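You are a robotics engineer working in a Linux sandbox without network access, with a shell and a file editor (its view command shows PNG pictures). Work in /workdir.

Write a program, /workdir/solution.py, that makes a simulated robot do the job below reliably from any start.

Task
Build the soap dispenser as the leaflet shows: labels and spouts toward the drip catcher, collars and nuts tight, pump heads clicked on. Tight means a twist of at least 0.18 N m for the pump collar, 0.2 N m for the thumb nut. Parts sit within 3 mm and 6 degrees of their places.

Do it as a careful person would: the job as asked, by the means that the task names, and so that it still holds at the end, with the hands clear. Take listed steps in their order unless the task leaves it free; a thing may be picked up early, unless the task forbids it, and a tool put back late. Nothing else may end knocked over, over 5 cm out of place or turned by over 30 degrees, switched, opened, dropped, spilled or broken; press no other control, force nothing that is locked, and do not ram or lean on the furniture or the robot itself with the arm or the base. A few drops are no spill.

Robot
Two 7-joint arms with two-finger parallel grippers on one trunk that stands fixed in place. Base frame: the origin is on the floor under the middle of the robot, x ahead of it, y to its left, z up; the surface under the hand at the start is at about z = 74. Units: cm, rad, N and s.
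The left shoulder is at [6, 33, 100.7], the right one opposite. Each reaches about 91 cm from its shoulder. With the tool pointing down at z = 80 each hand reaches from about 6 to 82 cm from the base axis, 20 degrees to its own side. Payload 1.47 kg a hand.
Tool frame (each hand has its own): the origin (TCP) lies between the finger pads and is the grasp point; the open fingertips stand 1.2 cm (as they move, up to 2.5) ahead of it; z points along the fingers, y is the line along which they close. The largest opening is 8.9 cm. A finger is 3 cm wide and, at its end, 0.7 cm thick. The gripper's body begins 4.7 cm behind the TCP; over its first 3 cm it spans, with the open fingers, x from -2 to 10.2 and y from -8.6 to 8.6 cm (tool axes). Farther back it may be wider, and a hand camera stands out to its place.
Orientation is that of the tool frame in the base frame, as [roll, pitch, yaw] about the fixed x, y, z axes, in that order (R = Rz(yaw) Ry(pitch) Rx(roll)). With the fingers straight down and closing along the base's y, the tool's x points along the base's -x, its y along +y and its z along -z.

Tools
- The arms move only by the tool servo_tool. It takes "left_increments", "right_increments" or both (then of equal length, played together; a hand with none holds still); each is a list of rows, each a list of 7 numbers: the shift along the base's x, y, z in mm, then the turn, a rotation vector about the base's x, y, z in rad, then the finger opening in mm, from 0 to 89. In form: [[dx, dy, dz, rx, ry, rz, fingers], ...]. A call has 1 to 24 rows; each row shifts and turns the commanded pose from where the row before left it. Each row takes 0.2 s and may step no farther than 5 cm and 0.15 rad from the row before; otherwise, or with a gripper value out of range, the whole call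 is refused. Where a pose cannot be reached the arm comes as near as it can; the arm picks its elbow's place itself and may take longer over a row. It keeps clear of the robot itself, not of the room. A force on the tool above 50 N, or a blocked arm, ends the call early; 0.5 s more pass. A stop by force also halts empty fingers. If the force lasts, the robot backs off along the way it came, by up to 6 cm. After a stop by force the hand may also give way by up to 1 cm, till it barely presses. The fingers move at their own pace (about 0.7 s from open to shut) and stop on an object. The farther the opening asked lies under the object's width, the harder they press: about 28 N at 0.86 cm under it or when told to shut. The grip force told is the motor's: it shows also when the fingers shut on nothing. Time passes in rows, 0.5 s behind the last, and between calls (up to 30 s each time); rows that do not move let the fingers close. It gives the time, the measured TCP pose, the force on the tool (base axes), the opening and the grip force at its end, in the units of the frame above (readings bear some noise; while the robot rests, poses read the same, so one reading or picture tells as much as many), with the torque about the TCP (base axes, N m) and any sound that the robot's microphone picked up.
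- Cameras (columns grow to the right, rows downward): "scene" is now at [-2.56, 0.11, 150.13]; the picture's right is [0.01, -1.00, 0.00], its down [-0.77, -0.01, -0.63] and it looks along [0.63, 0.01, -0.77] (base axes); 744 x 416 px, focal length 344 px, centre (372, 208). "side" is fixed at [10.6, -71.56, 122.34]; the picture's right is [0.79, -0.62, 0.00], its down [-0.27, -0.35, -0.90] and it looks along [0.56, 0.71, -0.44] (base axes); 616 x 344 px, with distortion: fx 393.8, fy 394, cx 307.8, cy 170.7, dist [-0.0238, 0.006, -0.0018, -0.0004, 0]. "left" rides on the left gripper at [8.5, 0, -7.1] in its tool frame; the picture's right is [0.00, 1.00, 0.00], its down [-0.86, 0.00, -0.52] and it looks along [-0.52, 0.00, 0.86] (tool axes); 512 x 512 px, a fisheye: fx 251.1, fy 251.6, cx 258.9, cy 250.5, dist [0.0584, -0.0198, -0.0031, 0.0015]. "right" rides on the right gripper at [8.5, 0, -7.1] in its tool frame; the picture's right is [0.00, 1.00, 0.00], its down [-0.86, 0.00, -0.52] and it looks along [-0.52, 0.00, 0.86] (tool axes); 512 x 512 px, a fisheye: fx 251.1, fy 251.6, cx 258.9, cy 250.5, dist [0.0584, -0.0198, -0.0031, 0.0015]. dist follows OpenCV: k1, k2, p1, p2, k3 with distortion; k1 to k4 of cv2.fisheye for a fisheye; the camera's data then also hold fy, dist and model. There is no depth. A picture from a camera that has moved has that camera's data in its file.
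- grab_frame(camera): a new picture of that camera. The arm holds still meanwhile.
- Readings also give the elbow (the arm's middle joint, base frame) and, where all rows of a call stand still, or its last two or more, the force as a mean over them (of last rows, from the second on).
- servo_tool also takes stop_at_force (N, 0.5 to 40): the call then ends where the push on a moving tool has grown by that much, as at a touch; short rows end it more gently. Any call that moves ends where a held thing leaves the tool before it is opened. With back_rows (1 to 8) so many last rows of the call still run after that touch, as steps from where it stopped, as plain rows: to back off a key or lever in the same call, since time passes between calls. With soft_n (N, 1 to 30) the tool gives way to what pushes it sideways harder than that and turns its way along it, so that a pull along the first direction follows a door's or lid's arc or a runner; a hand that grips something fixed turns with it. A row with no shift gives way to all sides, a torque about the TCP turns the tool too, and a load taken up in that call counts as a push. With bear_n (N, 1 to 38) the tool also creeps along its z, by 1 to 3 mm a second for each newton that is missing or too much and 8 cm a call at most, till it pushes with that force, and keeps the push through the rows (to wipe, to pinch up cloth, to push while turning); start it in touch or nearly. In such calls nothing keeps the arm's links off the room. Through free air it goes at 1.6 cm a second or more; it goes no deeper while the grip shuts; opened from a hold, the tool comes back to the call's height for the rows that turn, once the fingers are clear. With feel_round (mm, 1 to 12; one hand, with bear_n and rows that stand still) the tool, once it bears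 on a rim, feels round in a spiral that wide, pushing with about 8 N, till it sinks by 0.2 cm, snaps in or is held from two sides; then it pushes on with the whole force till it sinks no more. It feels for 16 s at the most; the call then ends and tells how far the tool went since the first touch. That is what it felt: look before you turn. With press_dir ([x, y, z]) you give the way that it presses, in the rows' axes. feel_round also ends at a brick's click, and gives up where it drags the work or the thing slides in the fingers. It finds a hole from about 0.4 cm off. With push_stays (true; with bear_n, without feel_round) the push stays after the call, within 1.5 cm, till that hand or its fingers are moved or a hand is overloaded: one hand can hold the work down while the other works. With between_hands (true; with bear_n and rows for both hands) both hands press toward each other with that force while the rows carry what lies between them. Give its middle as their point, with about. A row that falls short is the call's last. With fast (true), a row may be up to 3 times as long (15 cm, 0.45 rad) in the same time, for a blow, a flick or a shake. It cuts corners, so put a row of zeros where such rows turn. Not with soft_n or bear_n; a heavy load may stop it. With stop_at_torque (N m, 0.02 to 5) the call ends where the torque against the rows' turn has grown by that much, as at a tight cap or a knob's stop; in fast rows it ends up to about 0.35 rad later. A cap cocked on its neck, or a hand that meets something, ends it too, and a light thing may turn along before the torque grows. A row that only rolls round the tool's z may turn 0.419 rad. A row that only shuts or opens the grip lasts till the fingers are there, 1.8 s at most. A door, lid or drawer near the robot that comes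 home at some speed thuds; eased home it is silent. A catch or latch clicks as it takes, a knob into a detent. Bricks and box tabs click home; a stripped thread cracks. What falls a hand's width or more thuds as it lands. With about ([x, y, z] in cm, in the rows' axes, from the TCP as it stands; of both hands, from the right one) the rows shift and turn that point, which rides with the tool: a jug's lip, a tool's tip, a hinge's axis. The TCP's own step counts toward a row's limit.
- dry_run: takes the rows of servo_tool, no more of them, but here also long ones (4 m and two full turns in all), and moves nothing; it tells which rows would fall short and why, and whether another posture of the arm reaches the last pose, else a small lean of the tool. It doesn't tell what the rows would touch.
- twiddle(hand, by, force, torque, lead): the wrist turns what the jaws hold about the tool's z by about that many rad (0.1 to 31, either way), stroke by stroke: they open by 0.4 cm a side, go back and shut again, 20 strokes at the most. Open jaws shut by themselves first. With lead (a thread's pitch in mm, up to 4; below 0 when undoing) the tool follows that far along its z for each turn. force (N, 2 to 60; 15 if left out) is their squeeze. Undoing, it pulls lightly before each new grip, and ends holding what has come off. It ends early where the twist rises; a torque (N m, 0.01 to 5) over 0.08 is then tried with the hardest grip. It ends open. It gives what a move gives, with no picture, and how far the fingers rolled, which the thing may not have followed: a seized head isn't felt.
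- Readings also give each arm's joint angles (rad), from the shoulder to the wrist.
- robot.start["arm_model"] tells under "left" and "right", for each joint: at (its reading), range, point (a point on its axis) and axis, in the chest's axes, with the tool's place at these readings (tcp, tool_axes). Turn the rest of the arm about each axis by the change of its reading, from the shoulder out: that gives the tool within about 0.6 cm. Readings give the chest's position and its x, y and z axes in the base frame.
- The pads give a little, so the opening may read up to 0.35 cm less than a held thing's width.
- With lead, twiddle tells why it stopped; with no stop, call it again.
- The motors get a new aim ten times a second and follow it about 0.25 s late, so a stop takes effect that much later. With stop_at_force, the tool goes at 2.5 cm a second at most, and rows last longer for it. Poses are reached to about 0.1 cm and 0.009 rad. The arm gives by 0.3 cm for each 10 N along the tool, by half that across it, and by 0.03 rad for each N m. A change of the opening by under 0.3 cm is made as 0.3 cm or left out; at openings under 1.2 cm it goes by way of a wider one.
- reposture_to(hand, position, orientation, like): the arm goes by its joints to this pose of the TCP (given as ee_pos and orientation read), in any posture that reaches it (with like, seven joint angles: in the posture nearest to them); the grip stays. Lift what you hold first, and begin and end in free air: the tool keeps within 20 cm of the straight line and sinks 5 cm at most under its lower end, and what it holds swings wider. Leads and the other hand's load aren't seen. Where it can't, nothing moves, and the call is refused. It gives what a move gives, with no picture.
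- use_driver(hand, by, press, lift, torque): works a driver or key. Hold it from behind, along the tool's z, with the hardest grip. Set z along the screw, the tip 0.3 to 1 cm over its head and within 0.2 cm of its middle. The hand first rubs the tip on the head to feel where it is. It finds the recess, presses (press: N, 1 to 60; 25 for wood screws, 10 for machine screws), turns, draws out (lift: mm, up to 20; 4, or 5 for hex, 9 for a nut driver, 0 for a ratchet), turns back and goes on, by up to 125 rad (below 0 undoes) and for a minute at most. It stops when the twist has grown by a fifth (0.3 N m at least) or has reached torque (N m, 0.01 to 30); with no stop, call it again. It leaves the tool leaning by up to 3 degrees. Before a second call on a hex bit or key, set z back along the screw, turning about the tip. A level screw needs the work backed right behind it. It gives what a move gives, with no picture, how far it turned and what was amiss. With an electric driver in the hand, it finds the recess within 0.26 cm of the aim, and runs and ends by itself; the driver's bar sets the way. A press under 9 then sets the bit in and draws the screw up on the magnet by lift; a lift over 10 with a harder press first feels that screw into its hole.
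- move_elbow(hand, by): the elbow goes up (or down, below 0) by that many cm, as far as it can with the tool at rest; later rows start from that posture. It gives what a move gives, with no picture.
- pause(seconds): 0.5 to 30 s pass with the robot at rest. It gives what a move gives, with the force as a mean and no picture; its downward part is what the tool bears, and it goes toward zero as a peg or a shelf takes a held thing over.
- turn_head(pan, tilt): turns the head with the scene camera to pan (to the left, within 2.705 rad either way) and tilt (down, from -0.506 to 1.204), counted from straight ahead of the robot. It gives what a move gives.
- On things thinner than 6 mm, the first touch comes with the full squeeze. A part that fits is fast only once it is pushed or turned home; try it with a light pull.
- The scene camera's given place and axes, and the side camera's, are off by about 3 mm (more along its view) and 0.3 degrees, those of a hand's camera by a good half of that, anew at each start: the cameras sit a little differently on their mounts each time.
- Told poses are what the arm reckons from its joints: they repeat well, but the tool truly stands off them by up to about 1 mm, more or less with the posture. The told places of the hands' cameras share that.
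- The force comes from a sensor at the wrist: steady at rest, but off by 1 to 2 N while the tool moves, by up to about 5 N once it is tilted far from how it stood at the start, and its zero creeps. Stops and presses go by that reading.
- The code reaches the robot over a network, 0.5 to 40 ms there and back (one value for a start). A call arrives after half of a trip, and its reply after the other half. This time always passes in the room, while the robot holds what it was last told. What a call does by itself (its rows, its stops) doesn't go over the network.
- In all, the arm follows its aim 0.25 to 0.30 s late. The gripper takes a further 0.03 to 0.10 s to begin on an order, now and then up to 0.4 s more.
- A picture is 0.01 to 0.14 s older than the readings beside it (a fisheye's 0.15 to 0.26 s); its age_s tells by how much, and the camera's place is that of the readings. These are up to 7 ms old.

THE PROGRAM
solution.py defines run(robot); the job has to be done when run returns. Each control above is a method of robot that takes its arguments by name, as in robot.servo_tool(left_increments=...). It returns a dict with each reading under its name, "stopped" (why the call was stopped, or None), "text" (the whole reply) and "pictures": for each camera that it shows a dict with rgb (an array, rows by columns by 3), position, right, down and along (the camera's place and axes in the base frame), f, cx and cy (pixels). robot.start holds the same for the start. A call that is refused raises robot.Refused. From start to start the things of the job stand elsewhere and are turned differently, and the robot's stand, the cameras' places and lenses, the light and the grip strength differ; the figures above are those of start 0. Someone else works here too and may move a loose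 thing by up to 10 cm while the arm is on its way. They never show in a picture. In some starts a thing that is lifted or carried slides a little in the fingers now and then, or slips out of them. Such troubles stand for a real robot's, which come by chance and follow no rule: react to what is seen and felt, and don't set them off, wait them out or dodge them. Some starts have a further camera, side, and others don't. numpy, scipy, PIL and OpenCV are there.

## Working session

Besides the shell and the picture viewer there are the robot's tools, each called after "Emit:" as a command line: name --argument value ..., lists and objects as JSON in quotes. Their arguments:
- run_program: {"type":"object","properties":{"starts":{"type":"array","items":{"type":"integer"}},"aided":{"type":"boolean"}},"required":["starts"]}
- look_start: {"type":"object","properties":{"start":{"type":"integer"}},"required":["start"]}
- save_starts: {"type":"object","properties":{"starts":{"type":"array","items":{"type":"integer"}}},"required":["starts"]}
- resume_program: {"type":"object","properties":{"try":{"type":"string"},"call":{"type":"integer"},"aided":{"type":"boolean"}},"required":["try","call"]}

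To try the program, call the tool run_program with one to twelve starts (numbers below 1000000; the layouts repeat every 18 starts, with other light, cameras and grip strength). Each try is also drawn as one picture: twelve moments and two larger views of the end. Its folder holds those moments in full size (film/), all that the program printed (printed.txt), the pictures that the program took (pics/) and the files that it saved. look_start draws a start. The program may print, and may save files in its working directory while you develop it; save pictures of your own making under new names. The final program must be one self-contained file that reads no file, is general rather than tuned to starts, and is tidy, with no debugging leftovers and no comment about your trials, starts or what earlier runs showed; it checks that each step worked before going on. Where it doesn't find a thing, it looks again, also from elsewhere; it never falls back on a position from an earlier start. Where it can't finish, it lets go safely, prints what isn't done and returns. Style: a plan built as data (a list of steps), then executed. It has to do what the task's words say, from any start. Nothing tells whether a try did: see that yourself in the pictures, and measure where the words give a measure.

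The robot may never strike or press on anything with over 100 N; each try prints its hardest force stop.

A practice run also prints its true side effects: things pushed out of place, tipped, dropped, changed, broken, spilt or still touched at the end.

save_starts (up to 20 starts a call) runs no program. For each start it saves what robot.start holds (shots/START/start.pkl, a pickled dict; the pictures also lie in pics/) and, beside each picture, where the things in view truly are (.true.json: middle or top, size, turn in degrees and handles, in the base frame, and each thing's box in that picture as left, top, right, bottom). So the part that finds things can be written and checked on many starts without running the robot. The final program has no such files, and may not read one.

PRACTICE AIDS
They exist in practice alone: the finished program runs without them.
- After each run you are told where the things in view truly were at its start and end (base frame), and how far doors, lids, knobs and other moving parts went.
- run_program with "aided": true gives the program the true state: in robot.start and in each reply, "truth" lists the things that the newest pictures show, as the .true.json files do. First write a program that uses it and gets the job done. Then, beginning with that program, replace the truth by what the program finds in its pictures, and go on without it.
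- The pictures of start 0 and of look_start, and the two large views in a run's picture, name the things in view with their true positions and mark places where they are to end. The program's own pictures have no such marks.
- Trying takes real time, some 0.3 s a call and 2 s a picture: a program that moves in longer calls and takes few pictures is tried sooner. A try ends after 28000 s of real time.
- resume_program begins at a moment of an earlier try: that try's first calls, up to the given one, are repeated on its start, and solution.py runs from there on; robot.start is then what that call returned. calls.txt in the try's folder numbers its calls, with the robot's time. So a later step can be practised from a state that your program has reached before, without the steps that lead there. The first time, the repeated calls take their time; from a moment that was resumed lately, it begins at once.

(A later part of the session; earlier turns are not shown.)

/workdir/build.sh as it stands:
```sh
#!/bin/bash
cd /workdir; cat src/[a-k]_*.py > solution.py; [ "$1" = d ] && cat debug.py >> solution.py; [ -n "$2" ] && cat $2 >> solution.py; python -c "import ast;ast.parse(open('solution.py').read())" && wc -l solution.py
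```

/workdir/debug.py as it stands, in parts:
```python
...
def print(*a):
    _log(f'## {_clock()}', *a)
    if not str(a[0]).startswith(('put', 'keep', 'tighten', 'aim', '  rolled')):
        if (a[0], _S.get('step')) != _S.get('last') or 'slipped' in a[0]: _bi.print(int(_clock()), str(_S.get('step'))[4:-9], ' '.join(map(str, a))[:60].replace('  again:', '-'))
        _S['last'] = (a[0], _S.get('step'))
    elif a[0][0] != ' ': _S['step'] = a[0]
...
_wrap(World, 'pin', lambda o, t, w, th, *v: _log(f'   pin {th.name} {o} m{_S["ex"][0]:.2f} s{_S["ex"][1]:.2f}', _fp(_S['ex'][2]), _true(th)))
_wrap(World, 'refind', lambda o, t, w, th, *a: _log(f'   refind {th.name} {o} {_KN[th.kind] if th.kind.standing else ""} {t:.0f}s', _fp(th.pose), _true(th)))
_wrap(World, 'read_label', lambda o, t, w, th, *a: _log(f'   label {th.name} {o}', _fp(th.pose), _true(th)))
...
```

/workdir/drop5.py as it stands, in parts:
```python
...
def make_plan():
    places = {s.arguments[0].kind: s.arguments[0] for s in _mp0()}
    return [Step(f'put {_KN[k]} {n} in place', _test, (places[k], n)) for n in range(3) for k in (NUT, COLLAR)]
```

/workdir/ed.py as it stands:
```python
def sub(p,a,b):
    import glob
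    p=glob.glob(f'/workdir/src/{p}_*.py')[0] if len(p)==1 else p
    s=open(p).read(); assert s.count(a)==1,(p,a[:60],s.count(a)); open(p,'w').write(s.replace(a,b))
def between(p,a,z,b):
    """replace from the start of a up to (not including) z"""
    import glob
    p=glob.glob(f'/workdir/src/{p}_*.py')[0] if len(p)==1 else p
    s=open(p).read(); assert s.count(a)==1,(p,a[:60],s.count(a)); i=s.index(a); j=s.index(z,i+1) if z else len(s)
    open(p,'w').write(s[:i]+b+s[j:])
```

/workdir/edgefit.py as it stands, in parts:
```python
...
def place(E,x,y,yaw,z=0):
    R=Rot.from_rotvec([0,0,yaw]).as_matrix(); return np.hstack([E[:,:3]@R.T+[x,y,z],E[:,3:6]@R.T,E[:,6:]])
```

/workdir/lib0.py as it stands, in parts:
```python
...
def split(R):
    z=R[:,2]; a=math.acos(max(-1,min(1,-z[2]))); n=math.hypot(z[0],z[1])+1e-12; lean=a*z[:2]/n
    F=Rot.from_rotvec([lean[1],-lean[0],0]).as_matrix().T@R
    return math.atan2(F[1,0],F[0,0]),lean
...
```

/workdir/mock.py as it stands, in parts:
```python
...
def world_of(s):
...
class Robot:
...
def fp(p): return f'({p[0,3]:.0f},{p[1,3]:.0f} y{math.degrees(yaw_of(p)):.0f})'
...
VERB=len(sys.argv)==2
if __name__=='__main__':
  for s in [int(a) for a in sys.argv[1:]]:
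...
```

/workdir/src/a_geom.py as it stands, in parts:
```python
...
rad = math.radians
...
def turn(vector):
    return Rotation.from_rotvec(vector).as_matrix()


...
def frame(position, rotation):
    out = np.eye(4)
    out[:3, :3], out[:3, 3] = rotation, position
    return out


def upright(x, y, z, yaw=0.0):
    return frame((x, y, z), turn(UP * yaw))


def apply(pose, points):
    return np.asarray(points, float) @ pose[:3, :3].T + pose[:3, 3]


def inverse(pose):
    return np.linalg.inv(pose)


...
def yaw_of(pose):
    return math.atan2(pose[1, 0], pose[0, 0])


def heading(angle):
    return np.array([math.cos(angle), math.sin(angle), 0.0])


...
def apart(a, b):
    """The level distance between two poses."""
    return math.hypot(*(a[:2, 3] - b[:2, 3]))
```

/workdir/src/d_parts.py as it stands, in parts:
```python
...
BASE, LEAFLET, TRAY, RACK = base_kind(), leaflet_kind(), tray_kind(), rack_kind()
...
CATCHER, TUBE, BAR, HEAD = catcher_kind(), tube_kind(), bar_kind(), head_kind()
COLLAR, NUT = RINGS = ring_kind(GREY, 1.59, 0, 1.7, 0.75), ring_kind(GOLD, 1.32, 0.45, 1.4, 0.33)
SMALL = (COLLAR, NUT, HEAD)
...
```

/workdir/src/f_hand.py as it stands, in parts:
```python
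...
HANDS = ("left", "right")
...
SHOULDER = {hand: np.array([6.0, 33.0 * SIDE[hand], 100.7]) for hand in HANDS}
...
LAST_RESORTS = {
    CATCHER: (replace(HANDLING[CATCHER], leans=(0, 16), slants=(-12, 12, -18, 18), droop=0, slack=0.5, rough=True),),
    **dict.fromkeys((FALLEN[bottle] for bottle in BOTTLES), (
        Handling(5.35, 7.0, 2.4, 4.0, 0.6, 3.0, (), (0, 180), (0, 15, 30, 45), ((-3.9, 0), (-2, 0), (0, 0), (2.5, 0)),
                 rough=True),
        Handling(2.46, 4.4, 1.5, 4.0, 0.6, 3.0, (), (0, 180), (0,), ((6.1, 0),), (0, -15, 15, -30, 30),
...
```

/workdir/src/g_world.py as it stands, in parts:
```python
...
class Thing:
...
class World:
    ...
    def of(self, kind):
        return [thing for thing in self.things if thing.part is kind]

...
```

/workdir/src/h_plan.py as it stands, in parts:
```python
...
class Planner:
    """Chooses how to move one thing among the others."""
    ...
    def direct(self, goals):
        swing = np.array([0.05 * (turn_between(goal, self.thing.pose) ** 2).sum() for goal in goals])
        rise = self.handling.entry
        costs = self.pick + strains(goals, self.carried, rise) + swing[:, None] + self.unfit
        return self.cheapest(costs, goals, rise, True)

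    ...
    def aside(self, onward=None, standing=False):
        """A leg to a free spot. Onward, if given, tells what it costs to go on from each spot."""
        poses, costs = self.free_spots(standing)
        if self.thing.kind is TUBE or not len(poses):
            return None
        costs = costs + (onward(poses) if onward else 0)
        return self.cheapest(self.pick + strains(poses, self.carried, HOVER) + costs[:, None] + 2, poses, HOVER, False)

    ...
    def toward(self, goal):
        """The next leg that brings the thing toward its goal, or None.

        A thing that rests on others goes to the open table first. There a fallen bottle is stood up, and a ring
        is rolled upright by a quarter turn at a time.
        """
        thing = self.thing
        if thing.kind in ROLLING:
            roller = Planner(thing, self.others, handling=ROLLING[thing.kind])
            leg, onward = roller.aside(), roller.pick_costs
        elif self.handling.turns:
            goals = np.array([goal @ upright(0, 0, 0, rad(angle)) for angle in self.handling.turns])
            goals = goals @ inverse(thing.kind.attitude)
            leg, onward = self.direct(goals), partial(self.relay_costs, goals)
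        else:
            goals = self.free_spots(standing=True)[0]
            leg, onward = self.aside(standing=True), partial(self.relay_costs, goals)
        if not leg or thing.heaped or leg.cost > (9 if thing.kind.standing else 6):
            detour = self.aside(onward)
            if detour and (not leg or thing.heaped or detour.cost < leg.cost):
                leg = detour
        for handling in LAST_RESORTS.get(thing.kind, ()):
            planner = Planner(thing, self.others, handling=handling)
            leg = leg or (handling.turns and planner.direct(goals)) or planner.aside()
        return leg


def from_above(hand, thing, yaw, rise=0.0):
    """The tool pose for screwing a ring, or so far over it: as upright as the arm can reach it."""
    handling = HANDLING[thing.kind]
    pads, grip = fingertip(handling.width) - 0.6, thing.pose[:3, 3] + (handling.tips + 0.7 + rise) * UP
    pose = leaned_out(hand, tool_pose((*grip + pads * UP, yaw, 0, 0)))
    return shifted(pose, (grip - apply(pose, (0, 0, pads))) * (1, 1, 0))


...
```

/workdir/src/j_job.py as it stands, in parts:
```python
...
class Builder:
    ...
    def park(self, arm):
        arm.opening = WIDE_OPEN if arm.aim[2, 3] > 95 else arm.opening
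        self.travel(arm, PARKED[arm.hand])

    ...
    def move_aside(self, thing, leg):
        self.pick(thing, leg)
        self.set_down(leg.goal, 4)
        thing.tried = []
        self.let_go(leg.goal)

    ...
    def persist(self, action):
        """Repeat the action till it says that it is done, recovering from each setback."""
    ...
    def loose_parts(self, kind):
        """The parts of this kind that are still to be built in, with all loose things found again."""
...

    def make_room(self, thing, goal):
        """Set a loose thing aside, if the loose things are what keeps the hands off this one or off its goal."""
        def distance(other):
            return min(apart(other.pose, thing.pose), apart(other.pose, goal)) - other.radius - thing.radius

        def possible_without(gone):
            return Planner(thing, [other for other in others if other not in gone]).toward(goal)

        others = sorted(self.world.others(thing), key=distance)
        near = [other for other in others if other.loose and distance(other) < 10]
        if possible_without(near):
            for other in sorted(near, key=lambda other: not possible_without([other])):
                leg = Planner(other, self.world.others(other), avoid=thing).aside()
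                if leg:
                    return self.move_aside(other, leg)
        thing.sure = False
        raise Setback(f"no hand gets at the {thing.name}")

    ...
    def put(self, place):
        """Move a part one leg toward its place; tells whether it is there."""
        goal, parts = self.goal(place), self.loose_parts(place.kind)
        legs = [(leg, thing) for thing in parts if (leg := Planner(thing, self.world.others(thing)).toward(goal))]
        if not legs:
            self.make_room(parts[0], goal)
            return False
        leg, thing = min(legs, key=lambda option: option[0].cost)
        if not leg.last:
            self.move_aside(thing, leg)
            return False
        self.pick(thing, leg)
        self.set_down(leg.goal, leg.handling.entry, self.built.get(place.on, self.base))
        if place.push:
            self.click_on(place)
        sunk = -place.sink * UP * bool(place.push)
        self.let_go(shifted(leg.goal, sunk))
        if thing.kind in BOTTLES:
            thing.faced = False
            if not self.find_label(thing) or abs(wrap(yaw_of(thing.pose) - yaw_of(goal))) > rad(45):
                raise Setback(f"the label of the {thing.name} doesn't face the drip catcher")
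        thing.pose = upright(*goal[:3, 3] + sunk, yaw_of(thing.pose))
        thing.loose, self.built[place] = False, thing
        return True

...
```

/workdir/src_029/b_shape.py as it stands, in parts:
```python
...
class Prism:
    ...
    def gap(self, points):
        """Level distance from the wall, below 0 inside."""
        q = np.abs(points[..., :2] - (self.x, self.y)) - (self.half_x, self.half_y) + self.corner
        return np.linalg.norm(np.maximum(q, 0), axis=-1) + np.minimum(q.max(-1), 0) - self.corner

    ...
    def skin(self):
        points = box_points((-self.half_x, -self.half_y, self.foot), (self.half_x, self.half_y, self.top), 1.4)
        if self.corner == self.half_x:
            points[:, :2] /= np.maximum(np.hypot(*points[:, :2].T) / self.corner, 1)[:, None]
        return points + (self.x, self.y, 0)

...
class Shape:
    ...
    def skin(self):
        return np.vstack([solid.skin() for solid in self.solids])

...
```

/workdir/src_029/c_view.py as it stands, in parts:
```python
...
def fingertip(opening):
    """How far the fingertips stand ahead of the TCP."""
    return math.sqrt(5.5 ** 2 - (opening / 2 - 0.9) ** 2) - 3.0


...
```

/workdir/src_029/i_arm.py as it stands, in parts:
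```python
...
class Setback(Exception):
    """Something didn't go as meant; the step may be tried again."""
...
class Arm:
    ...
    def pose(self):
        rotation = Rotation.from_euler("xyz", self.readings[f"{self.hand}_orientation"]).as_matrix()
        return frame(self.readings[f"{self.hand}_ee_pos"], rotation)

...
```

```bash
cd /workdir && python - <<'E'
from ed import *
sub('h','''        for handling in LAST_RESORTS.get(thing.kind, ()):
            planner = Planner(thing, self.others, handling=handling)
            leg = leg or (handling.turns and planner.direct(goals)) or planner.aside()
        return leg
''','''        return leg

    def last_resort(self, goal):
        """A leg with a rougher grasp: toward the goal, or out into the open if the usual grasps can't do that."""
        for handling in LAST_RESORTS.get(self.thing.kind, ()):
            planner = Planner(self.thing, self.others, handling=handling)
            if leg := (handling.turns and planner.toward(goal)) or (not self.aside() and planner.aside()):
                return leg
        return None
''')
between('j','    def make_room(','        if not leg.last:','''    def in_the_way(self, thing, goal):
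        """A loose thing that keeps the hands off this one or off its goal, and a leg that sets it aside; or None."""
        def distance(other):
            return min(apart(other.pose, thing.pose), apart(other.pose, goal)) - other.radius - thing.radius

        def possible_without(gone):
            return Planner(thing, [other for other in others if other not in gone]).toward(goal)

        others = sorted(self.world.others(thing), key=distance)
        near = [other for other in others if other.loose and distance(other) < 10]
        if possible_without(near):
            for other in sorted(near, key=lambda other: not possible_without([other])):
                if leg := Planner(other, self.world.others(other), avoid=thing).aside():
                    return other, leg
        return None

    def next_move(self, parts, goal):
        """The thing to move next, and its leg, so as to get one of the parts to the goal."""
        def cheapest(plan):
            moves = [(thing, leg) for thing in parts if (leg := plan(Planner(thing, self.world.others(thing)), goal))]
            return min(moves, key=lambda move: move[1].cost, default=None)

        move = cheapest(Planner.toward) or self.in_the_way(parts[0], goal) or cheapest(Planner.last_resort)
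        if not move:
            parts[0].sure = False
            raise Setback(f"no hand gets at the {parts[0].name}")
        return move

    def keep_in_reach(self, place, earlier):
        """Set a part aside now if the earlier places, once filled, would shut it in."""
        thing, goal = self.loose_parts(place.kind)[0], self.goal(place)
        then = [other for other in self.world.others(thing) if other.kind not in {p.kind for p in earlier}]
        later = Planner(thing, then + [Thing(p.name, p.kind, self.goal(p)) for p in earlier])
        if later.toward(goal) or later.aside():
            return True
        leg = Planner(thing, self.world.others(thing)).aside()
        move = (thing, leg) if leg else self.in_the_way(thing, goal)
        if move:
            self.move_aside(*move)
        return not move

    def put(self, place):
        """Move a part one leg toward its place; tells whether it is there."""
        goal = self.goal(place)
        thing, leg = self.next_move(self.loose_parts(place.kind), goal)
''')
E
sed -n '/def put(self/,/def recheck/p' src/j_job.py | head -14; python - <<'E'
import sys; sys.argv=['x']
exec(open('/workdir/mock.py').read().split("if __name__")[0])
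for s in range(18):
    w=world_of(s); print(s,' '.join(f"{t.name[:4]}{fp(t.pose)}" for t in w.things if t.kind not in SMALL and t.kind is not TUBE))
E
```

```text
    def put(self, place):
        """Move a part one leg toward its place; tells whether it is there."""
        goal = self.goal(place)
        thing, leg = self.next_move(self.loose_parts(place.kind), goal)
        if not leg.last:
            self.move_aside(thing, leg)
            return False
        self.pick(thing, leg)
        self.set_down(leg.goal, leg.handling.entry, self.built.get(place.on, self.base))
        if place.push:
            self.click_on(place)
        sunk = -place.sink * UP * bool(place.push)
        self.let_go(shifted(leg.goal, sunk))
        if thing.kind in BOTTLES:
0 base(70,-0 y0) leaf(89,7 y-6) tray(52,-31 y2) sham(80,10 y114) cond(71,23 y139) body(48,-1 y94) lock(59,32 y0) drip(44,22 y27) rack(73,-34 y146)
1 base(65,-10 y0) leaf(86,-10 y2) tray(48,-43 y154) sham(69,18 y3) cond(47,16 y132) body(64,32 y74) lock(77,-3 y-14) drip(35,-4 y-146) rack(73,-39 y172)
2 base(65,0 y-0) leaf(80,1 y0) tray(50,-31 y169) sham(78,28 y72) cond(75,4 y158) body(42,26 y32) lock(58,30 y31) drip(44,4 y11) rack(70,-27 y166)
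3 base(65,5 y-0) leaf(86,-1 y1) tray(52,-25 y178) sham(82,29 y119) cond(67,26 y-118) body(75,2 y-44) lock(58,38 y3) drip(36,18 y172) rack(69,-21 y-174)
4 base(65,-5 y-0) leaf(84,-13 y1) tray(53,-40 y164) sham(90,16 y141) cond(30,17 y168) body(75,-16 y111) lock(50,41 y149) drip(37,2 y-163) rack(74,-38 y174)
5 base(65,10 y0) leaf(84,5 y-2) tray(52,-23 y3) sham(77,22 y-41) cond(85,35 y-110) body(36,44 y-60) lock(63,42 y-17) drip(47,29 y-164) rack(75,-14 y168)
6 base(65,-10 y0) leaf(82,-17 y1) tray(49,-44 y29) sham(90,11 y124) cond(72,20 y-144) body(49,24 y46) lock(49,-5 y3) drip(36,0 y22) rack(73,-37 y157)
7 base(70,-5 y-0) leaf(88,-12 y-6) tray(56,-39 y4) sham(75,31 y173) cond(72,18 y62) body(47,8 y19) lock(64,26 y2) drip(40,24 y98) rack(81,-24 y176)
8 base(65,10 y-0) leaf(85,6 y-3) tray(56,-21 y177) sham(74,40 y-127) cond(75,16 y119) body(77,4 y170) lock(60,51 y-13) drip(41,10 y-7) rack(76,-17 y168)
9 base(70,0 y0) leaf(89,4 y6) tray(56,-33 y176) sham(74,23 y79) cond(79,37 y133) body(52,41 y92) lock(62,36 y-2) drip(44,11 y-76) rack(74,-25 y173)
10 base(65,5 y-0) leaf(84,-4 y6) tray(52,-28 y17) sham(84,47 y-131) cond(38,25 y-100) body(79,36 y-44) lock(64,40 y-4) drip(52,39 y1) rack(74,-24 y166)
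11 base(65,10 y-0) leaf(85,3 y-5) tray(56,-26 y9) sham(76,24 y-54) cond(84,38 y150) body(48,8 y-116) lock(65,58 y-97) drip(53,41 y130) rack(75,-22 y-165)
12 base(70,-0 y0) leaf(87,8 y-3) tray(49,-28 y179) sham(77,41 y-46) cond(75,29 y-152) body(79,-3 y-9) lock(63,39 y-172) drip(50,2 y-169) rack(77,-32 y145)
13 base(65,5 y0) leaf(82,5 y0) tray(56,-31 y170) sham(46,36 y122) cond(77,36 y5) body(72,26 y-10) lock(64,36 y-2) drip(45,23 y-90) rack(78,-19 y176)
14 base(65,0 y-0) leaf(81,-3 y-5) tray(49,-33 y15) sham(85,28 y-163) cond(82,36 y-173) body(48,-8 y163) lock(44,38 y108) drip(36,21 y-91) rack(69,-34 y164)
15 base(65,-0 y-0) leaf(84,-1 y1) tray(56,-31 y8) sham(78,12 y121) cond(78,-6 y-146) body(73,23 y-36) lock(48,21 y-13) drip(75,41 y-132) rack(73,-31 y178)
16 base(65,5 y0) leaf(86,7 y-0) tray(54,-31 y180) sham(74,44 y-8) cond(44,8 y8) body(37,18 y-40) lock(78,22 y-5) drip(56,50 y-77) rack(76,-27 y-165)
17 base(70,0 y0) leaf(86,-11 y-2) tray(49,-30 y5) sham(53,41 y-122) cond(79,12 y144) body(87,26 y-35) lock(66,31 y18) drip(46,8 y-172) rack(67,-36 y178)
```

```bash
cd /workdir && cat > rmock.py <<'E'
import sys; ARGS=sys.argv[1:]; sys.argv=['x']
import mock
from mock import *
import io,contextlib
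from multiprocessing import Pool
def free(w,t,gap):
    pts=apply(t.pose,t.kind.shape.skin[::2]); pts[:,2]=74.3
    for o in w.others(t):
        q=apply(inverse(o.pose),pts)
        if min(s.gap(q).min() for s in o.kind.shape.solids[:(2 if o.kind is not LEAFLET else 12)])<gap: return False
    d=min(np.linalg.norm(t.pose[:2,3]-SHOULDER[h][:2]) for h in HANDS)
    return d<(86 if t.kind in BOTTLES else 77) and pts[:,0].min()>23 and pts[:,0].max()<96 and abs(pts[:,1]).max()<66
def make(seed):
    r=np.random.default_rng(seed); w=world_of(seed%18); y0=w.of(BASE)[0].pose[1,3]
    big=[t for t in w.things if t.kind in BOTTLES+(BAR,CATCHER)]
    if seed//18%2:
        for t in big: t.pose=upright(500,500,74)
        for t in big[::-1]:
            for k in range(3000):
                t.pose=upright(r.uniform(30,90),y0+r.uniform(-14,46),74,r.uniform(-3.14,3.14))
                if free(w,t,2.2): break
            else: print('no room')
    else:
        for i in r.choice(5,2,replace=False):
            t=big[i]; p=t.pose
            for k in range(300):
                t.pose=upright(*p[:3,3]+r.uniform(4,10)*heading(r.uniform(0,6.3)),yaw_of(p)+r.uniform(-.4,.4))
                if free(w,t,1.0): break
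            else: t.pose=p
    return w
def one(seed):
    out=io.StringIO(); t0=time.process_time(); ok=True
    with contextlib.redirect_stdout(out):
        r=Robot(seed%18); b=Builder(r); r.b=b; b.world=make(seed); b.base=b.world.of(BASE)[0]
        print(' '.join(f"{t.name[:4]}{fp(t.pose)}" for t in b.world.things if t.kind not in SMALL and t.kind is not TUBE))
        try:
            for arm in b.arms.values(): b.park(arm)
            for step in make_plan():
                if step.arguments[0].kind in (TUBE,COLLAR,NUT,HEAD) and not FULL:
                    if step.action is Builder.put:
                        p=step.arguments[0]; th=[t for t in b.world.of(p.kind) if t.loose][0]; th.pose=b.goal(p); th.loose=False; b.built[p]=th
                    continue
                b.persist(lambda: step.action(b,*step.arguments))
        except Exception as e: ok=False; print('FAILED',step.title,repr(e))
    return seed,ok,out.getvalue(),time.process_time()-t0
Builder.find_again=lambda b,t:setattr(t,'sure',True)
FULL=False
if __name__=='__main__':
    if len(ARGS)!=2 or ARGS[0]=='v':
        for a in ARGS:
            if a!='v': print(a,*one(int(a))[2:])
    else:
        R=Pool(2).map(one,range(int(ARGS[0]),int(ARGS[1])),1); pickle.dump(R,open('rmock.pkl','wb'))
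        for seed,ok,txt,t in R:
            L=txt.strip().split('\n'); n=txt.count('ASIDE')
            if not ok or n>3 or 'again' in txt or 'REACH' in txt: print(seed,ok,n,'asides',txt.count('again'),'again',txt.count('REACH'),'reach',f'{t:.0f}s',L[-1][:110])
        print(sum(r[1] for r in R),'of',len(R))
E
time OMP_NUM_THREADS=1 OPENBLAS_NUM_THREADS=1 timeout 570 python rmock.py 0 144 2>&1 | tail -50 | cut -c1-190
```

```text
144 of 144
real	2m32.883s
user	4m49.:00s
sys	0m2.102s
```

```bash
cd /workdir && cat > drop6.py <<'E'
_pk0 = Builder.pick; _N = [0]
def _pk(b, thing, leg):
    _pk0(b, thing, leg)
    if thing.kind is BAR and leg.last and _N[0] < 1:
        _N[0] += 1; h = b.hold; rng = np.random.default_rng(int(abs(h.arm.aim[0, 3]) * 1000))
        a = rad(rng.choice([3, 5, 8, 11, 14])) * (-1 if rng.random() < 0.75 else 1); pivot = np.array([0, 0, fingertip(5) - 0.4]); R = turn((0, -a, 0))
        h.pose = frame(pivot - R @ pivot, R) @ h.pose; _bi.print('tip', round(math.degrees(a)), 'lever', h.pose[0, 3].round(1))
Builder.pick = _pk
_mp0 = make_plan
def make_plan(): return [s for s in _mp0() if s.arguments[0].kind is BAR and s.action is Builder.put]
E
./build.sh d drop6.py
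```

```text
2265 solution.py
```

Emit:
run_program --starts '[12,0,7,2,15,17]' --aided true

```text
start 12: the program crashed; ended at 17 s after 6 calls; force stops 0; side effects: none; picture: runs/033_start12/film.png
truly, at the start (base frame, cm): shampoo bottle middle [77.1, 40.9, 79.5], turned -136.0 degrees; pump tube middle [80.0, -27.3, 81.3], turned 55.0 degrees; conditioner bottle middle [75.2, 28.8, 79.5], turned 118.0 degrees; pump tube middle [76.8, -31.8, 81.3], turned 55.0 degrees; body wash bottle middle [78.7, -2.6, 79.5], turned -99.0 degrees; pump tube middle [73.6, -36.3, 81.3], turned 55.0 degrees; lock bar middle [63.4, 38.8, 74.4], turned 98.0 degrees; drip catcher middle [50.1, 1.7, 74.8], turned 101.0 degrees; pump collar middle [54.8, -18.5, 75.2], turned 89.0 degrees; pump head middle [45.8, -18.4, 75.4], turned -91.0 degrees; pump collar middle [54.7, -24.9, 75.2], turned 89.0 degrees; pump head middle [45.7, -24.8, 75.4], turned -91.0 degrees; pump collar middle [54.7, -31.3, 75.2], turned 89.0 degrees; pump head middle [45.7, -31.2, 75.4], turned -91.0 degrees; thumb nut middle [53.6, -37.0, 75.1], turned 89.0 degrees; thumb nut middle [45.6, -36.9, 75.1], turned 89.0 degrees
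truly, at the end (base frame, cm): shampoo bottle middle [77.1, 40.9, 79.5], turned -136.0 degrees; pump tube middle [80.0, -27.3, 81.3], turned 55.0 degrees; conditioner bottle middle [75.2, 28.8, 79.5], turned 118.0 degrees; pump tube middle [76.8, -31.8, 81.3], turned 55.0 degrees; body wash bottle middle [78.7, -2.6, 79.5], turned -99.0 degrees; pump tube middle [73.6, -36.3, 81.3], turned 55.0 degrees; lock bar middle [63.4, 38.8, 74.4], turned 98.0 degrees; drip catcher middle [50.1, 1.7, 74.8], turned 101.0 degrees; pump collar middle [54.8, -18.5, 75.2], turned 89.0 degrees; pump head middle [45.8, -18.4, 75.4], turned -91.0 degrees; pump collar middle [54.7, -24.9, 75.2], turned 89.0 degrees; pump head middle [45.7, -24.8, 75.4], turned -91.0 degrees; pump collar middle [54.7, -31.3, 75.2], turned 89.0 degrees; pump head middle [45.7, -31.2, 75.4], turned -91.0 degrees; thumb nut middle [53.6, -37.0, 75.1], turned 89.0 degrees; thumb nut middle [45.6, -36.9, 75.1], turned 89.0 degrees
Traceback (most recent call last):
  File "solution.py", line 2252, in run
    try: _run(_Robot(robot))
         ~~~~^^^^^^^^^^^^^^^
  File "solution.py", line 2171, in run
    builder.survey()
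    ~~~~~~~~~~~~~~^^
  File "solution.py", line 1714, in survey
    scene = View(self.robot.grab_frame(camera="scene")["pictures"]["scene"])
                 ~~~~~~~~~~~~~~~~~~~~~^^^^^^^^^^^^^^^^
  File "solution.py", line 2206, in call
    _pk.dump(dict(pic={**pic, 'rgb': cv2.imencode('.png', np.asarray(pic['rgb']))[1]}, tool=arm and arm.pose, width=arm and arm.width, mount=arm and arm.mount, truth=rep.get('truth'),
    ^^^^^^^^
AttributeError: 'function' object has no attribute 'dump'

start 0: the program crashed; ended at 17 s after 6 calls; force stops 0; side effects: none; picture: runs/033_start0/film.png
truly, at the start (base frame, cm): shampoo bottle middle [80.2, 10.4, 79.5], turned 24.0 degrees; pump tube middle [76.1, -29.1, 81.3], turned 56.0 degrees; conditioner bottle middle [71.3, 22.7, 79.5], turned 49.0 degrees; pump tube middle [73.0, -33.7, 81.3], turned 56.0 degrees; body wash bottle middle [47.8, -1.3, 79.5], turned 4.0 degrees; pump tube middle [69.9, -38.2, 81.3], turned 56.0 degrees; lock bar middle [59.1, 32.4, 74.4], turned -90.0 degrees; drip catcher middle [43.5, 22.2, 74.8], turned -63.0 degrees; pump collar middle [58.3, -21.5, 75.2], turned 92.0 degrees; pump head middle [49.3, -21.9, 75.4], turned -88.0 degrees; pump collar middle [58.6, -27.9, 75.2], turned 92.0 degrees; pump head middle [49.6, -28.3, 75.4], turned -88.0 degrees; pump collar middle [58.8, -34.3, 75.2], turned 92.0 degrees; pump head middle [49.8, -34.7, 75.4], turned -88.0 degrees; thumb nut middle [58.0, -40.0, 75.1], turned 92.0 degrees; thumb nut middle [50.0, -40.4, 75.1], turned 92.0 degrees
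truly, at the end (base frame, cm): shampoo bottle middle [80.2, 10.4, 79.5], turned 24.0 degrees; pump tube middle [76.1, -29.1, 81.3], turned 56.0 degrees; conditioner bottle middle [71.3, 22.7, 79.5], turned 49.0 degrees; pump tube middle [73.0, -33.7, 81.3], turned 56.0 degrees; body wash bottle middle [47.8, -1.3, 79.5], turned 4.0 degrees; pump tube middle [69.9, -38.2, 81.3], turned 56.0 degrees; lock bar middle [59.1, 32.4, 74.4], turned -90.0 degrees; drip catcher middle [43.5, 22.2, 74.8], turned -63.0 degrees; pump collar middle [58.3, -21.5, 75.2], turned 92.0 degrees; pump head middle [49.3, -21.9, 75.4], turned -88.0 degrees; pump collar middle [58.6, -27.9, 75.2], turned 92.0 degrees; pump head middle [49.6, -28.3, 75.4], turned -88.0 degrees; pump collar middle [58.8, -34.3, 75.2], turned 92.0 degrees; pump head middle [49.8, -34.7, 75.4], turned -88.0 degrees; thumb nut middle [58.0, -40.0, 75.1], turned 92.0 degrees; thumb nut middle [50.0, -40.4, 75.1], turned 92.0 degrees
Traceback (most recent call last):
  File "solution.py", line 2252, in run
    try: _run(_Robot(robot))
         ~~~~^^^^^^^^^^^^^^^
  File "solution.py", line 2171, in run
    builder.survey()
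    ~~~~~~~~~~~~~~^^
  File "solution.py", line 1714, in survey
    scene = View(self.robot.grab_frame(camera="scene")["pictures"]["scene"])
                 ~~~~~~~~~~~~~~~~~~~~~^^^^^^^^^^^^^^^^
  File "solution.py", line 2206, in call
    _pk.dump(dict(pic={**pic, 'rgb': cv2.imencode('.png', np.asarray(pic['rgb']))[1]}, tool=arm and arm.pose, width=arm and arm.width, mount=arm and arm.mount, truth=rep.get('truth'),
    ^^^^^^^^
AttributeError: 'function' object has no attribute 'dump'

start 7: the program crashed; ended at 17 s after 6 calls; force stops 0; side effects: none; picture: runs/033_start7/film.png
truly, at the start (base frame, cm): shampoo bottle middle [75.3, 30.8, 79.5], turned 83.0 degrees; pump tube middle [81.4, -18.0, 81.3], turned 86.0 degrees; conditioner bottle middle [72.2, 18.2, 79.5], turned -28.0 degrees; pump tube middle [81.0, -23.5, 81.3], turned 86.0 degrees; body wash bottle middle [47.1, 7.8, 79.5], turned -71.0 degrees; pump tube middle [80.7, -29.0, 81.3], turned 86.0 degrees; lock bar middle [64.0, 26.1, 74.4], turned -88.0 degrees; drip catcher middle [39.8, 24.1, 74.8], turned 8.0 degrees; pump collar middle [61.2, -29.7, 75.2], turned 94.0 degrees; pump head middle [52.2, -30.3, 75.4], turned -86.0 degrees; pump collar middle [61.6, -36.1, 75.2], turned 94.0 degrees; pump head middle [52.7, -36.7, 75.4], turned -86.0 degrees; pump collar middle [62.1, -42.5, 75.2], turned 94.0 degrees; pump head middle [53.1, -43.1, 75.4], turned -86.0 degrees; thumb nut middle [61.4, -48.2, 75.1], turned 94.0 degrees; thumb nut middle [53.5, -48.8, 75.1], turned 94.0 degrees
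truly, at the end (base frame, cm): shampoo bottle middle [75.3, 30.8, 79.5], turned 83.0 degrees; pump tube middle [81.4, -18.0, 81.3], turned 86.0 degrees; conditioner bottle middle [72.2, 18.2, 79.5], turned -28.0 degrees; pump tube middle [81.0, -23.5, 81.3], turned 86.0 degrees; body wash bottle middle [47.1, 7.8, 79.5], turned -71.0 degrees; pump tube middle [80.7, -29.0, 81.3], turned 86.0 degrees; lock bar middle [64.0, 26.1, 74.4], turned -88.0 degrees; drip catcher middle [39.8, 24.1, 74.8], turned 8.0 degrees; pump collar middle [61.2, -29.7, 75.2], turned 94.0 degrees; pump head middle [52.2, -30.3, 75.4], turned -86.0 degrees; pump collar middle [61.6, -36.1, 75.2], turned 94.0 degrees; pump head middle [52.7, -36.7, 75.4], turned -86.0 degrees; pump collar middle [62.1, -42.5, 75.2], turned 94.0 degrees; pump head middle [53.1, -43.1, 75.4], turned -86.0 degrees; thumb nut middle [61.4, -48.2, 75.1], turned 94.0 degrees; thumb nut middle [53.5, -48.8, 75.1], turned 94.0 degrees
Traceback (most recent call last):
  File "solution.py", line 2252, in run
    try: _run(_Robot(robot))
         ~~~~^^^^^^^^^^^^^^^
  File "solution.py", line 2171, in run
    builder.survey()
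    ~~~~~~~~~~~~~~^^
  File "solution.py", line 1714, in survey
    scene = View(self.robot.grab_frame(camera="scene")["pictures"]["scene"])
                 ~~~~~~~~~~~~~~~~~~~~~^^^^^^^^^^^^^^^^
  File "solution.py", line 2206, in call
    _pk.dump(dict(pic={**pic, 'rgb': cv2.imencode('.png', np.asarray(pic['rgb']))[1]}, tool=arm and arm.pose, width=arm and arm.width, mount=arm and arm.mount, truth=rep.get('truth'),
    ^^^^^^^^
AttributeError: 'function' object has no attribute 'dump'

start 2: the program crashed; ended at 17 s after 6 calls; force stops 0; side effects: none; picture: runs/033_start2/film.png
truly, at the start (base frame, cm): shampoo bottle middle [77.8, 27.5, 79.5], turned -18.0 degrees; pump tube middle [71.5, -21.3, 81.3], turned 76.0 degrees; conditioner bottle middle [75.0, 3.8, 79.5], turned 68.0 degrees; pump tube middle [70.2, -26.6, 81.3], turned 76.0 degrees; body wash bottle middle [41.7, 25.5, 79.5], turned -58.0 degrees; pump tube middle [68.9, -32.0, 81.3], turned 76.0 degrees; lock bar middle [58.2, 30.2, 74.4], turned -59.0 degrees; drip catcher middle [43.8, 3.5, 74.8], turned -79.0 degrees; pump collar middle [57.3, -23.4, 75.2], turned 79.0 degrees; pump head middle [48.5, -21.6, 75.4], turned -101.0 degrees; pump collar middle [56.1, -29.6, 75.2], turned 79.0 degrees; pump head middle [47.3, -27.9, 75.4], turned -101.0 degrees; pump collar middle [54.9, -35.9, 75.2], turned 79.0 degrees; pump head middle [46.0, -34.2, 75.4], turned -101.0 degrees; thumb nut middle [52.8, -41.3, 75.1], turned 79.0 degrees; thumb nut middle [45.0, -39.8, 75.1], turned 79.0 degrees
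truly, at the end (base frame, cm): shampoo bottle middle [77.8, 27.5, 79.5], turned -18.0 degrees; pump tube middle [71.5, -21.3, 81.3], turned 76.0 degrees; conditioner bottle middle [75.0, 3.8, 79.5], turned 68.0 degrees; pump tube middle [70.2, -26.6, 81.3], turned 76.0 degrees; body wash bottle middle [41.7, 25.5, 79.5], turned -58.0 degrees; pump tube middle [68.9, -32.0, 81.3], turned 76.0 degrees; lock bar middle [58.2, 30.2, 74.4], turned -59.0 degrees; drip catcher middle [43.8, 3.5, 74.8], turned -79.0 degrees; pump collar middle [57.3, -23.4, 75.2], turned 79.0 degrees; pump head middle [48.5, -21.6, 75.4], turned -101.0 degrees; pump collar middle [56.1, -29.6, 75.2], turned 79.0 degrees; pump head middle [47.3, -27.9, 75.4], turned -101.0 degrees; pump collar middle [54.9, -35.9, 75.2], turned 79.0 degrees; pump head middle [46.0, -34.2, 75.4], turned -101.0 degrees; thumb nut middle [52.8, -41.3, 75.1], turned 79.0 degrees; thumb nut middle [45.0, -39.8, 75.1], turned 79.0 degrees
Traceback (most recent call last):
  File "solution.py", line 2252, in run
    try: _run(_Robot(robot))
         ~~~~^^^^^^^^^^^^^^^
  File "solution.py", line 2171, in run
    builder.survey()
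    ~~~~~~~~~~~~~~^^
  File "solution.py", line 1714, in survey
    scene = View(self.robot.grab_frame(camera="scene")["pictures"]["scene"])
                 ~~~~~~~~~~~~~~~~~~~~~^^^^^^^^^^^^^^^^
  File "solution.py", line 2206, in call
    _pk.dump(dict(pic={**pic, 'rgb': cv2.imencode('.png', np.asarray(pic['rgb']))[1]}, tool=arm and arm.pose, width=arm and arm.width, mount=arm and arm.mount, truth=rep.get('truth'),
    ^^^^^^^^
AttributeError: 'function' object has no attribute 'dump'

start 15: the program crashed; ended at 17 s after 6 calls; force stops 0; side effects: none; picture: runs/033_start15/film.png
truly, at the start (base frame, cm): shampoo bottle middle [78.2, 12.0, 79.5], turned 31.0 degrees; pump tube middle [73.6, -25.2, 81.3], turned 89.0 degrees; conditioner bottle middle [78.1, -6.1, 79.5], turned 124.0 degrees; pump tube middle [73.4, -30.6, 81.3], turned 89.0 degrees; body wash bottle middle [73.1, 23.3, 79.5], turned -126.0 degrees; pump tube middle [73.3, -36.1, 81.3], turned 89.0 degrees; lock bar middle [47.9, 20.9, 74.4], turned -103.0 degrees; drip catcher middle [74.6, 41.0, 74.8], turned 138.0 degrees; pump collar middle [60.7, -21.3, 75.2], turned 98.0 degrees; pump head middle [51.8, -22.6, 75.4], turned -82.0 degrees; pump collar middle [61.6, -27.6, 75.2], turned 98.0 degrees; pump head middle [52.7, -28.9, 75.4], turned -82.0 degrees; pump collar middle [62.6, -34.0, 75.2], turned 98.0 degrees; pump head middle [53.7, -35.3, 75.4], turned -82.0 degrees; thumb nut middle [62.4, -39.7, 75.1], turned 98.0 degrees; thumb nut middle [54.5, -40.9, 75.1], turned 98.0 degrees
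truly, at the end (base frame, cm): shampoo bottle middle [78.2, 12.0, 79.5], turned 31.0 degrees; pump tube middle [73.6, -25.2, 81.3], turned 89.0 degrees; conditioner bottle middle [78.1, -6.1, 79.5], turned 124.0 degrees; pump tube middle [73.4, -30.6, 81.3], turned 89.0 degrees; body wash bottle middle [73.1, 23.3, 79.5], turned -126.0 degrees; pump tube middle [73.3, -36.1, 81.3], turned 89.0 degrees; lock bar middle [47.9, 20.9, 74.4], turned -103.0 degrees; drip catcher middle [74.6, 41.0, 74.8], turned 138.0 degrees; pump collar middle [60.7, -21.3, 75.2], turned 98.0 degrees; pump head middle [51.8, -22.6, 75.4], turned -82.0 degrees; pump collar middle [61.6, -27.6, 75.2], turned 98.0 degrees; pump head middle [52.7, -28.9, 75.4], turned -82.0 degrees; pump collar middle [62.6, -34.0, 75.2], turned 98.0 degrees; pump head middle [53.7, -35.3, 75.4], turned -82.0 degrees; thumb nut middle [62.4, -39.7, 75.1], turned 98.0 degrees; thumb nut middle [54.5, -40.9, 75.1], turned 98.0 degrees
Traceback (most recent call last):
  File "solution.py", line 2252, in run
    try: _run(_Robot(robot))
         ~~~~^^^^^^^^^^^^^^^
  File "solution.py", line 2171, in run
    builder.survey()
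    ~~~~~~~~~~~~~~^^
  File "solution.py", line 1714, in survey
    scene = View(self.robot.grab_frame(camera="scene")["pictures"]["scene"])
                 ~~~~~~~~~~~~~~~~~~~~~^^^^^^^^^^^^^^^^
  File "solution.py", line 2206, in call
    _pk.dump(dict(pic={**pic, 'rgb': cv2.imencode('.png', np.asarray(pic['rgb']))[1]}, tool=arm and arm.pose, width=arm and arm.width, mount=arm and arm.mount, truth=rep.get('truth'),
    ^^^^^^^^
AttributeError: 'function' object has no attribute 'dump'

start 17: the program crashed; ended at 17 s after 6 calls; force stops 0; side effects: none; picture: runs/033_start17/film.png
truly, at the start (base frame, cm): shampoo bottle middle [53.1, 40.6, 79.5], turned 148.0 degrees; pump tube middle [67.6, -30.1, 81.3], turned 88.0 degrees; conditioner bottle middle [78.9, 11.7, 79.5], turned 54.0 degrees; pump tube middle [67.5, -35.6, 81.3], turned 88.0 degrees; body wash bottle middle [87.0, 25.6, 79.5], turned -125.0 degrees; pump tube middle [67.3, -41.1, 81.3], turned 88.0 degrees; lock bar middle [65.6, 31.0, 74.4], turned -72.0 degrees; drip catcher middle [46.0, 7.5, 74.8], turned 98.0 degrees; pump collar middle [53.9, -20.6, 75.2], turned 95.0 degrees; pump head middle [44.9, -21.4, 75.4], turned -85.0 degrees; pump collar middle [54.5, -26.9, 75.2], turned 95.0 degrees; pump head middle [45.5, -27.7, 75.4], turned -85.0 degrees; pump collar middle [55.0, -33.3, 75.2], turned 95.0 degrees; pump head middle [46.1, -34.1, 75.4], turned -85.0 degrees; thumb nut middle [54.6, -39.1, 75.1], turned 95.0 degrees; thumb nut middle [46.6, -39.8, 75.1], turned 95.0 degrees
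truly, at the end (base frame, cm): shampoo bottle middle [53.1, 40.6, 79.5], turned 148.0 degrees; pump tube middle [67.6, -30.1, 81.3], turned 88.0 degrees; conditioner bottle middle [78.9, 11.7, 79.5], turned 54.0 degrees; pump tube middle [67.5, -35.6, 81.3], turned 88.0 degrees; body wash bottle middle [87.0, 25.6, 79.5], turned -125.0 degrees; pump tube middle [67.3, -41.1, 81.3], turned 88.0 degrees; lock bar middle [65.6, 31.0, 74.4], turned -72.0 degrees; drip catcher middle [46.0, 7.5, 74.8], turned 98.0 degrees; pump collar middle [53.9, -20.6, 75.2], turned 95.0 degrees; pump head middle [44.9, -21.4, 75.4], turned -85.0 degrees; pump collar middle [54.5, -26.9, 75.2], turned 95.0 degrees; pump head middle [45.5, -27.7, 75.4], turned -85.0 degrees; pump collar middle [55.0, -33.3, 75.2], turned 95.0 degrees; pump head middle [46.1, -34.1, 75.4], turned -85.0 degrees; thumb nut middle [54.6, -39.1, 75.1], turned 95.0 degrees; thumb nut middle [46.6, -39.8, 75.1], turned 95.0 degrees
Traceback (most recent call last):
  File "solution.py", line 2252, in run
    try: _run(_Robot(robot))
         ~~~~^^^^^^^^^^^^^^^
  File "solution.py", line 2171, in run
    builder.survey()
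    ~~~~~~~~~~~~~~^^
  File "solution.py", line 1714, in survey
    scene = View(self.robot.grab_frame(camera="scene")["pictures"]["scene"])
                 ~~~~~~~~~~~~~~~~~~~~~^^^^^^^^^^^^^^^^
  File "solution.py", line 2206, in call
    _pk.dump(dict(pic={**pic, 'rgb': cv2.imencode('.png', np.asarray(pic['rgb']))[1]}, tool=arm and arm.pose, width=arm and arm.width, mount=arm and arm.mount, truth=rep.get('truth'),
    ^^^^^^^^
AttributeError: 'function' object has no attribute 'dump'
```

```bash
cd /workdir && sed -i 's/_pk0/_pick0/g; s/def _pk(/def _tipped_pick(/; s/Builder.pick = _pk$/Builder.pick = _tipped_pick/; s/_N\b/_TIPS/g' drop6.py && ./build.sh d drop6.py && grep -c "_TIPS\|_pick0" debug.py
```

```text
2265 solution.py
0
```

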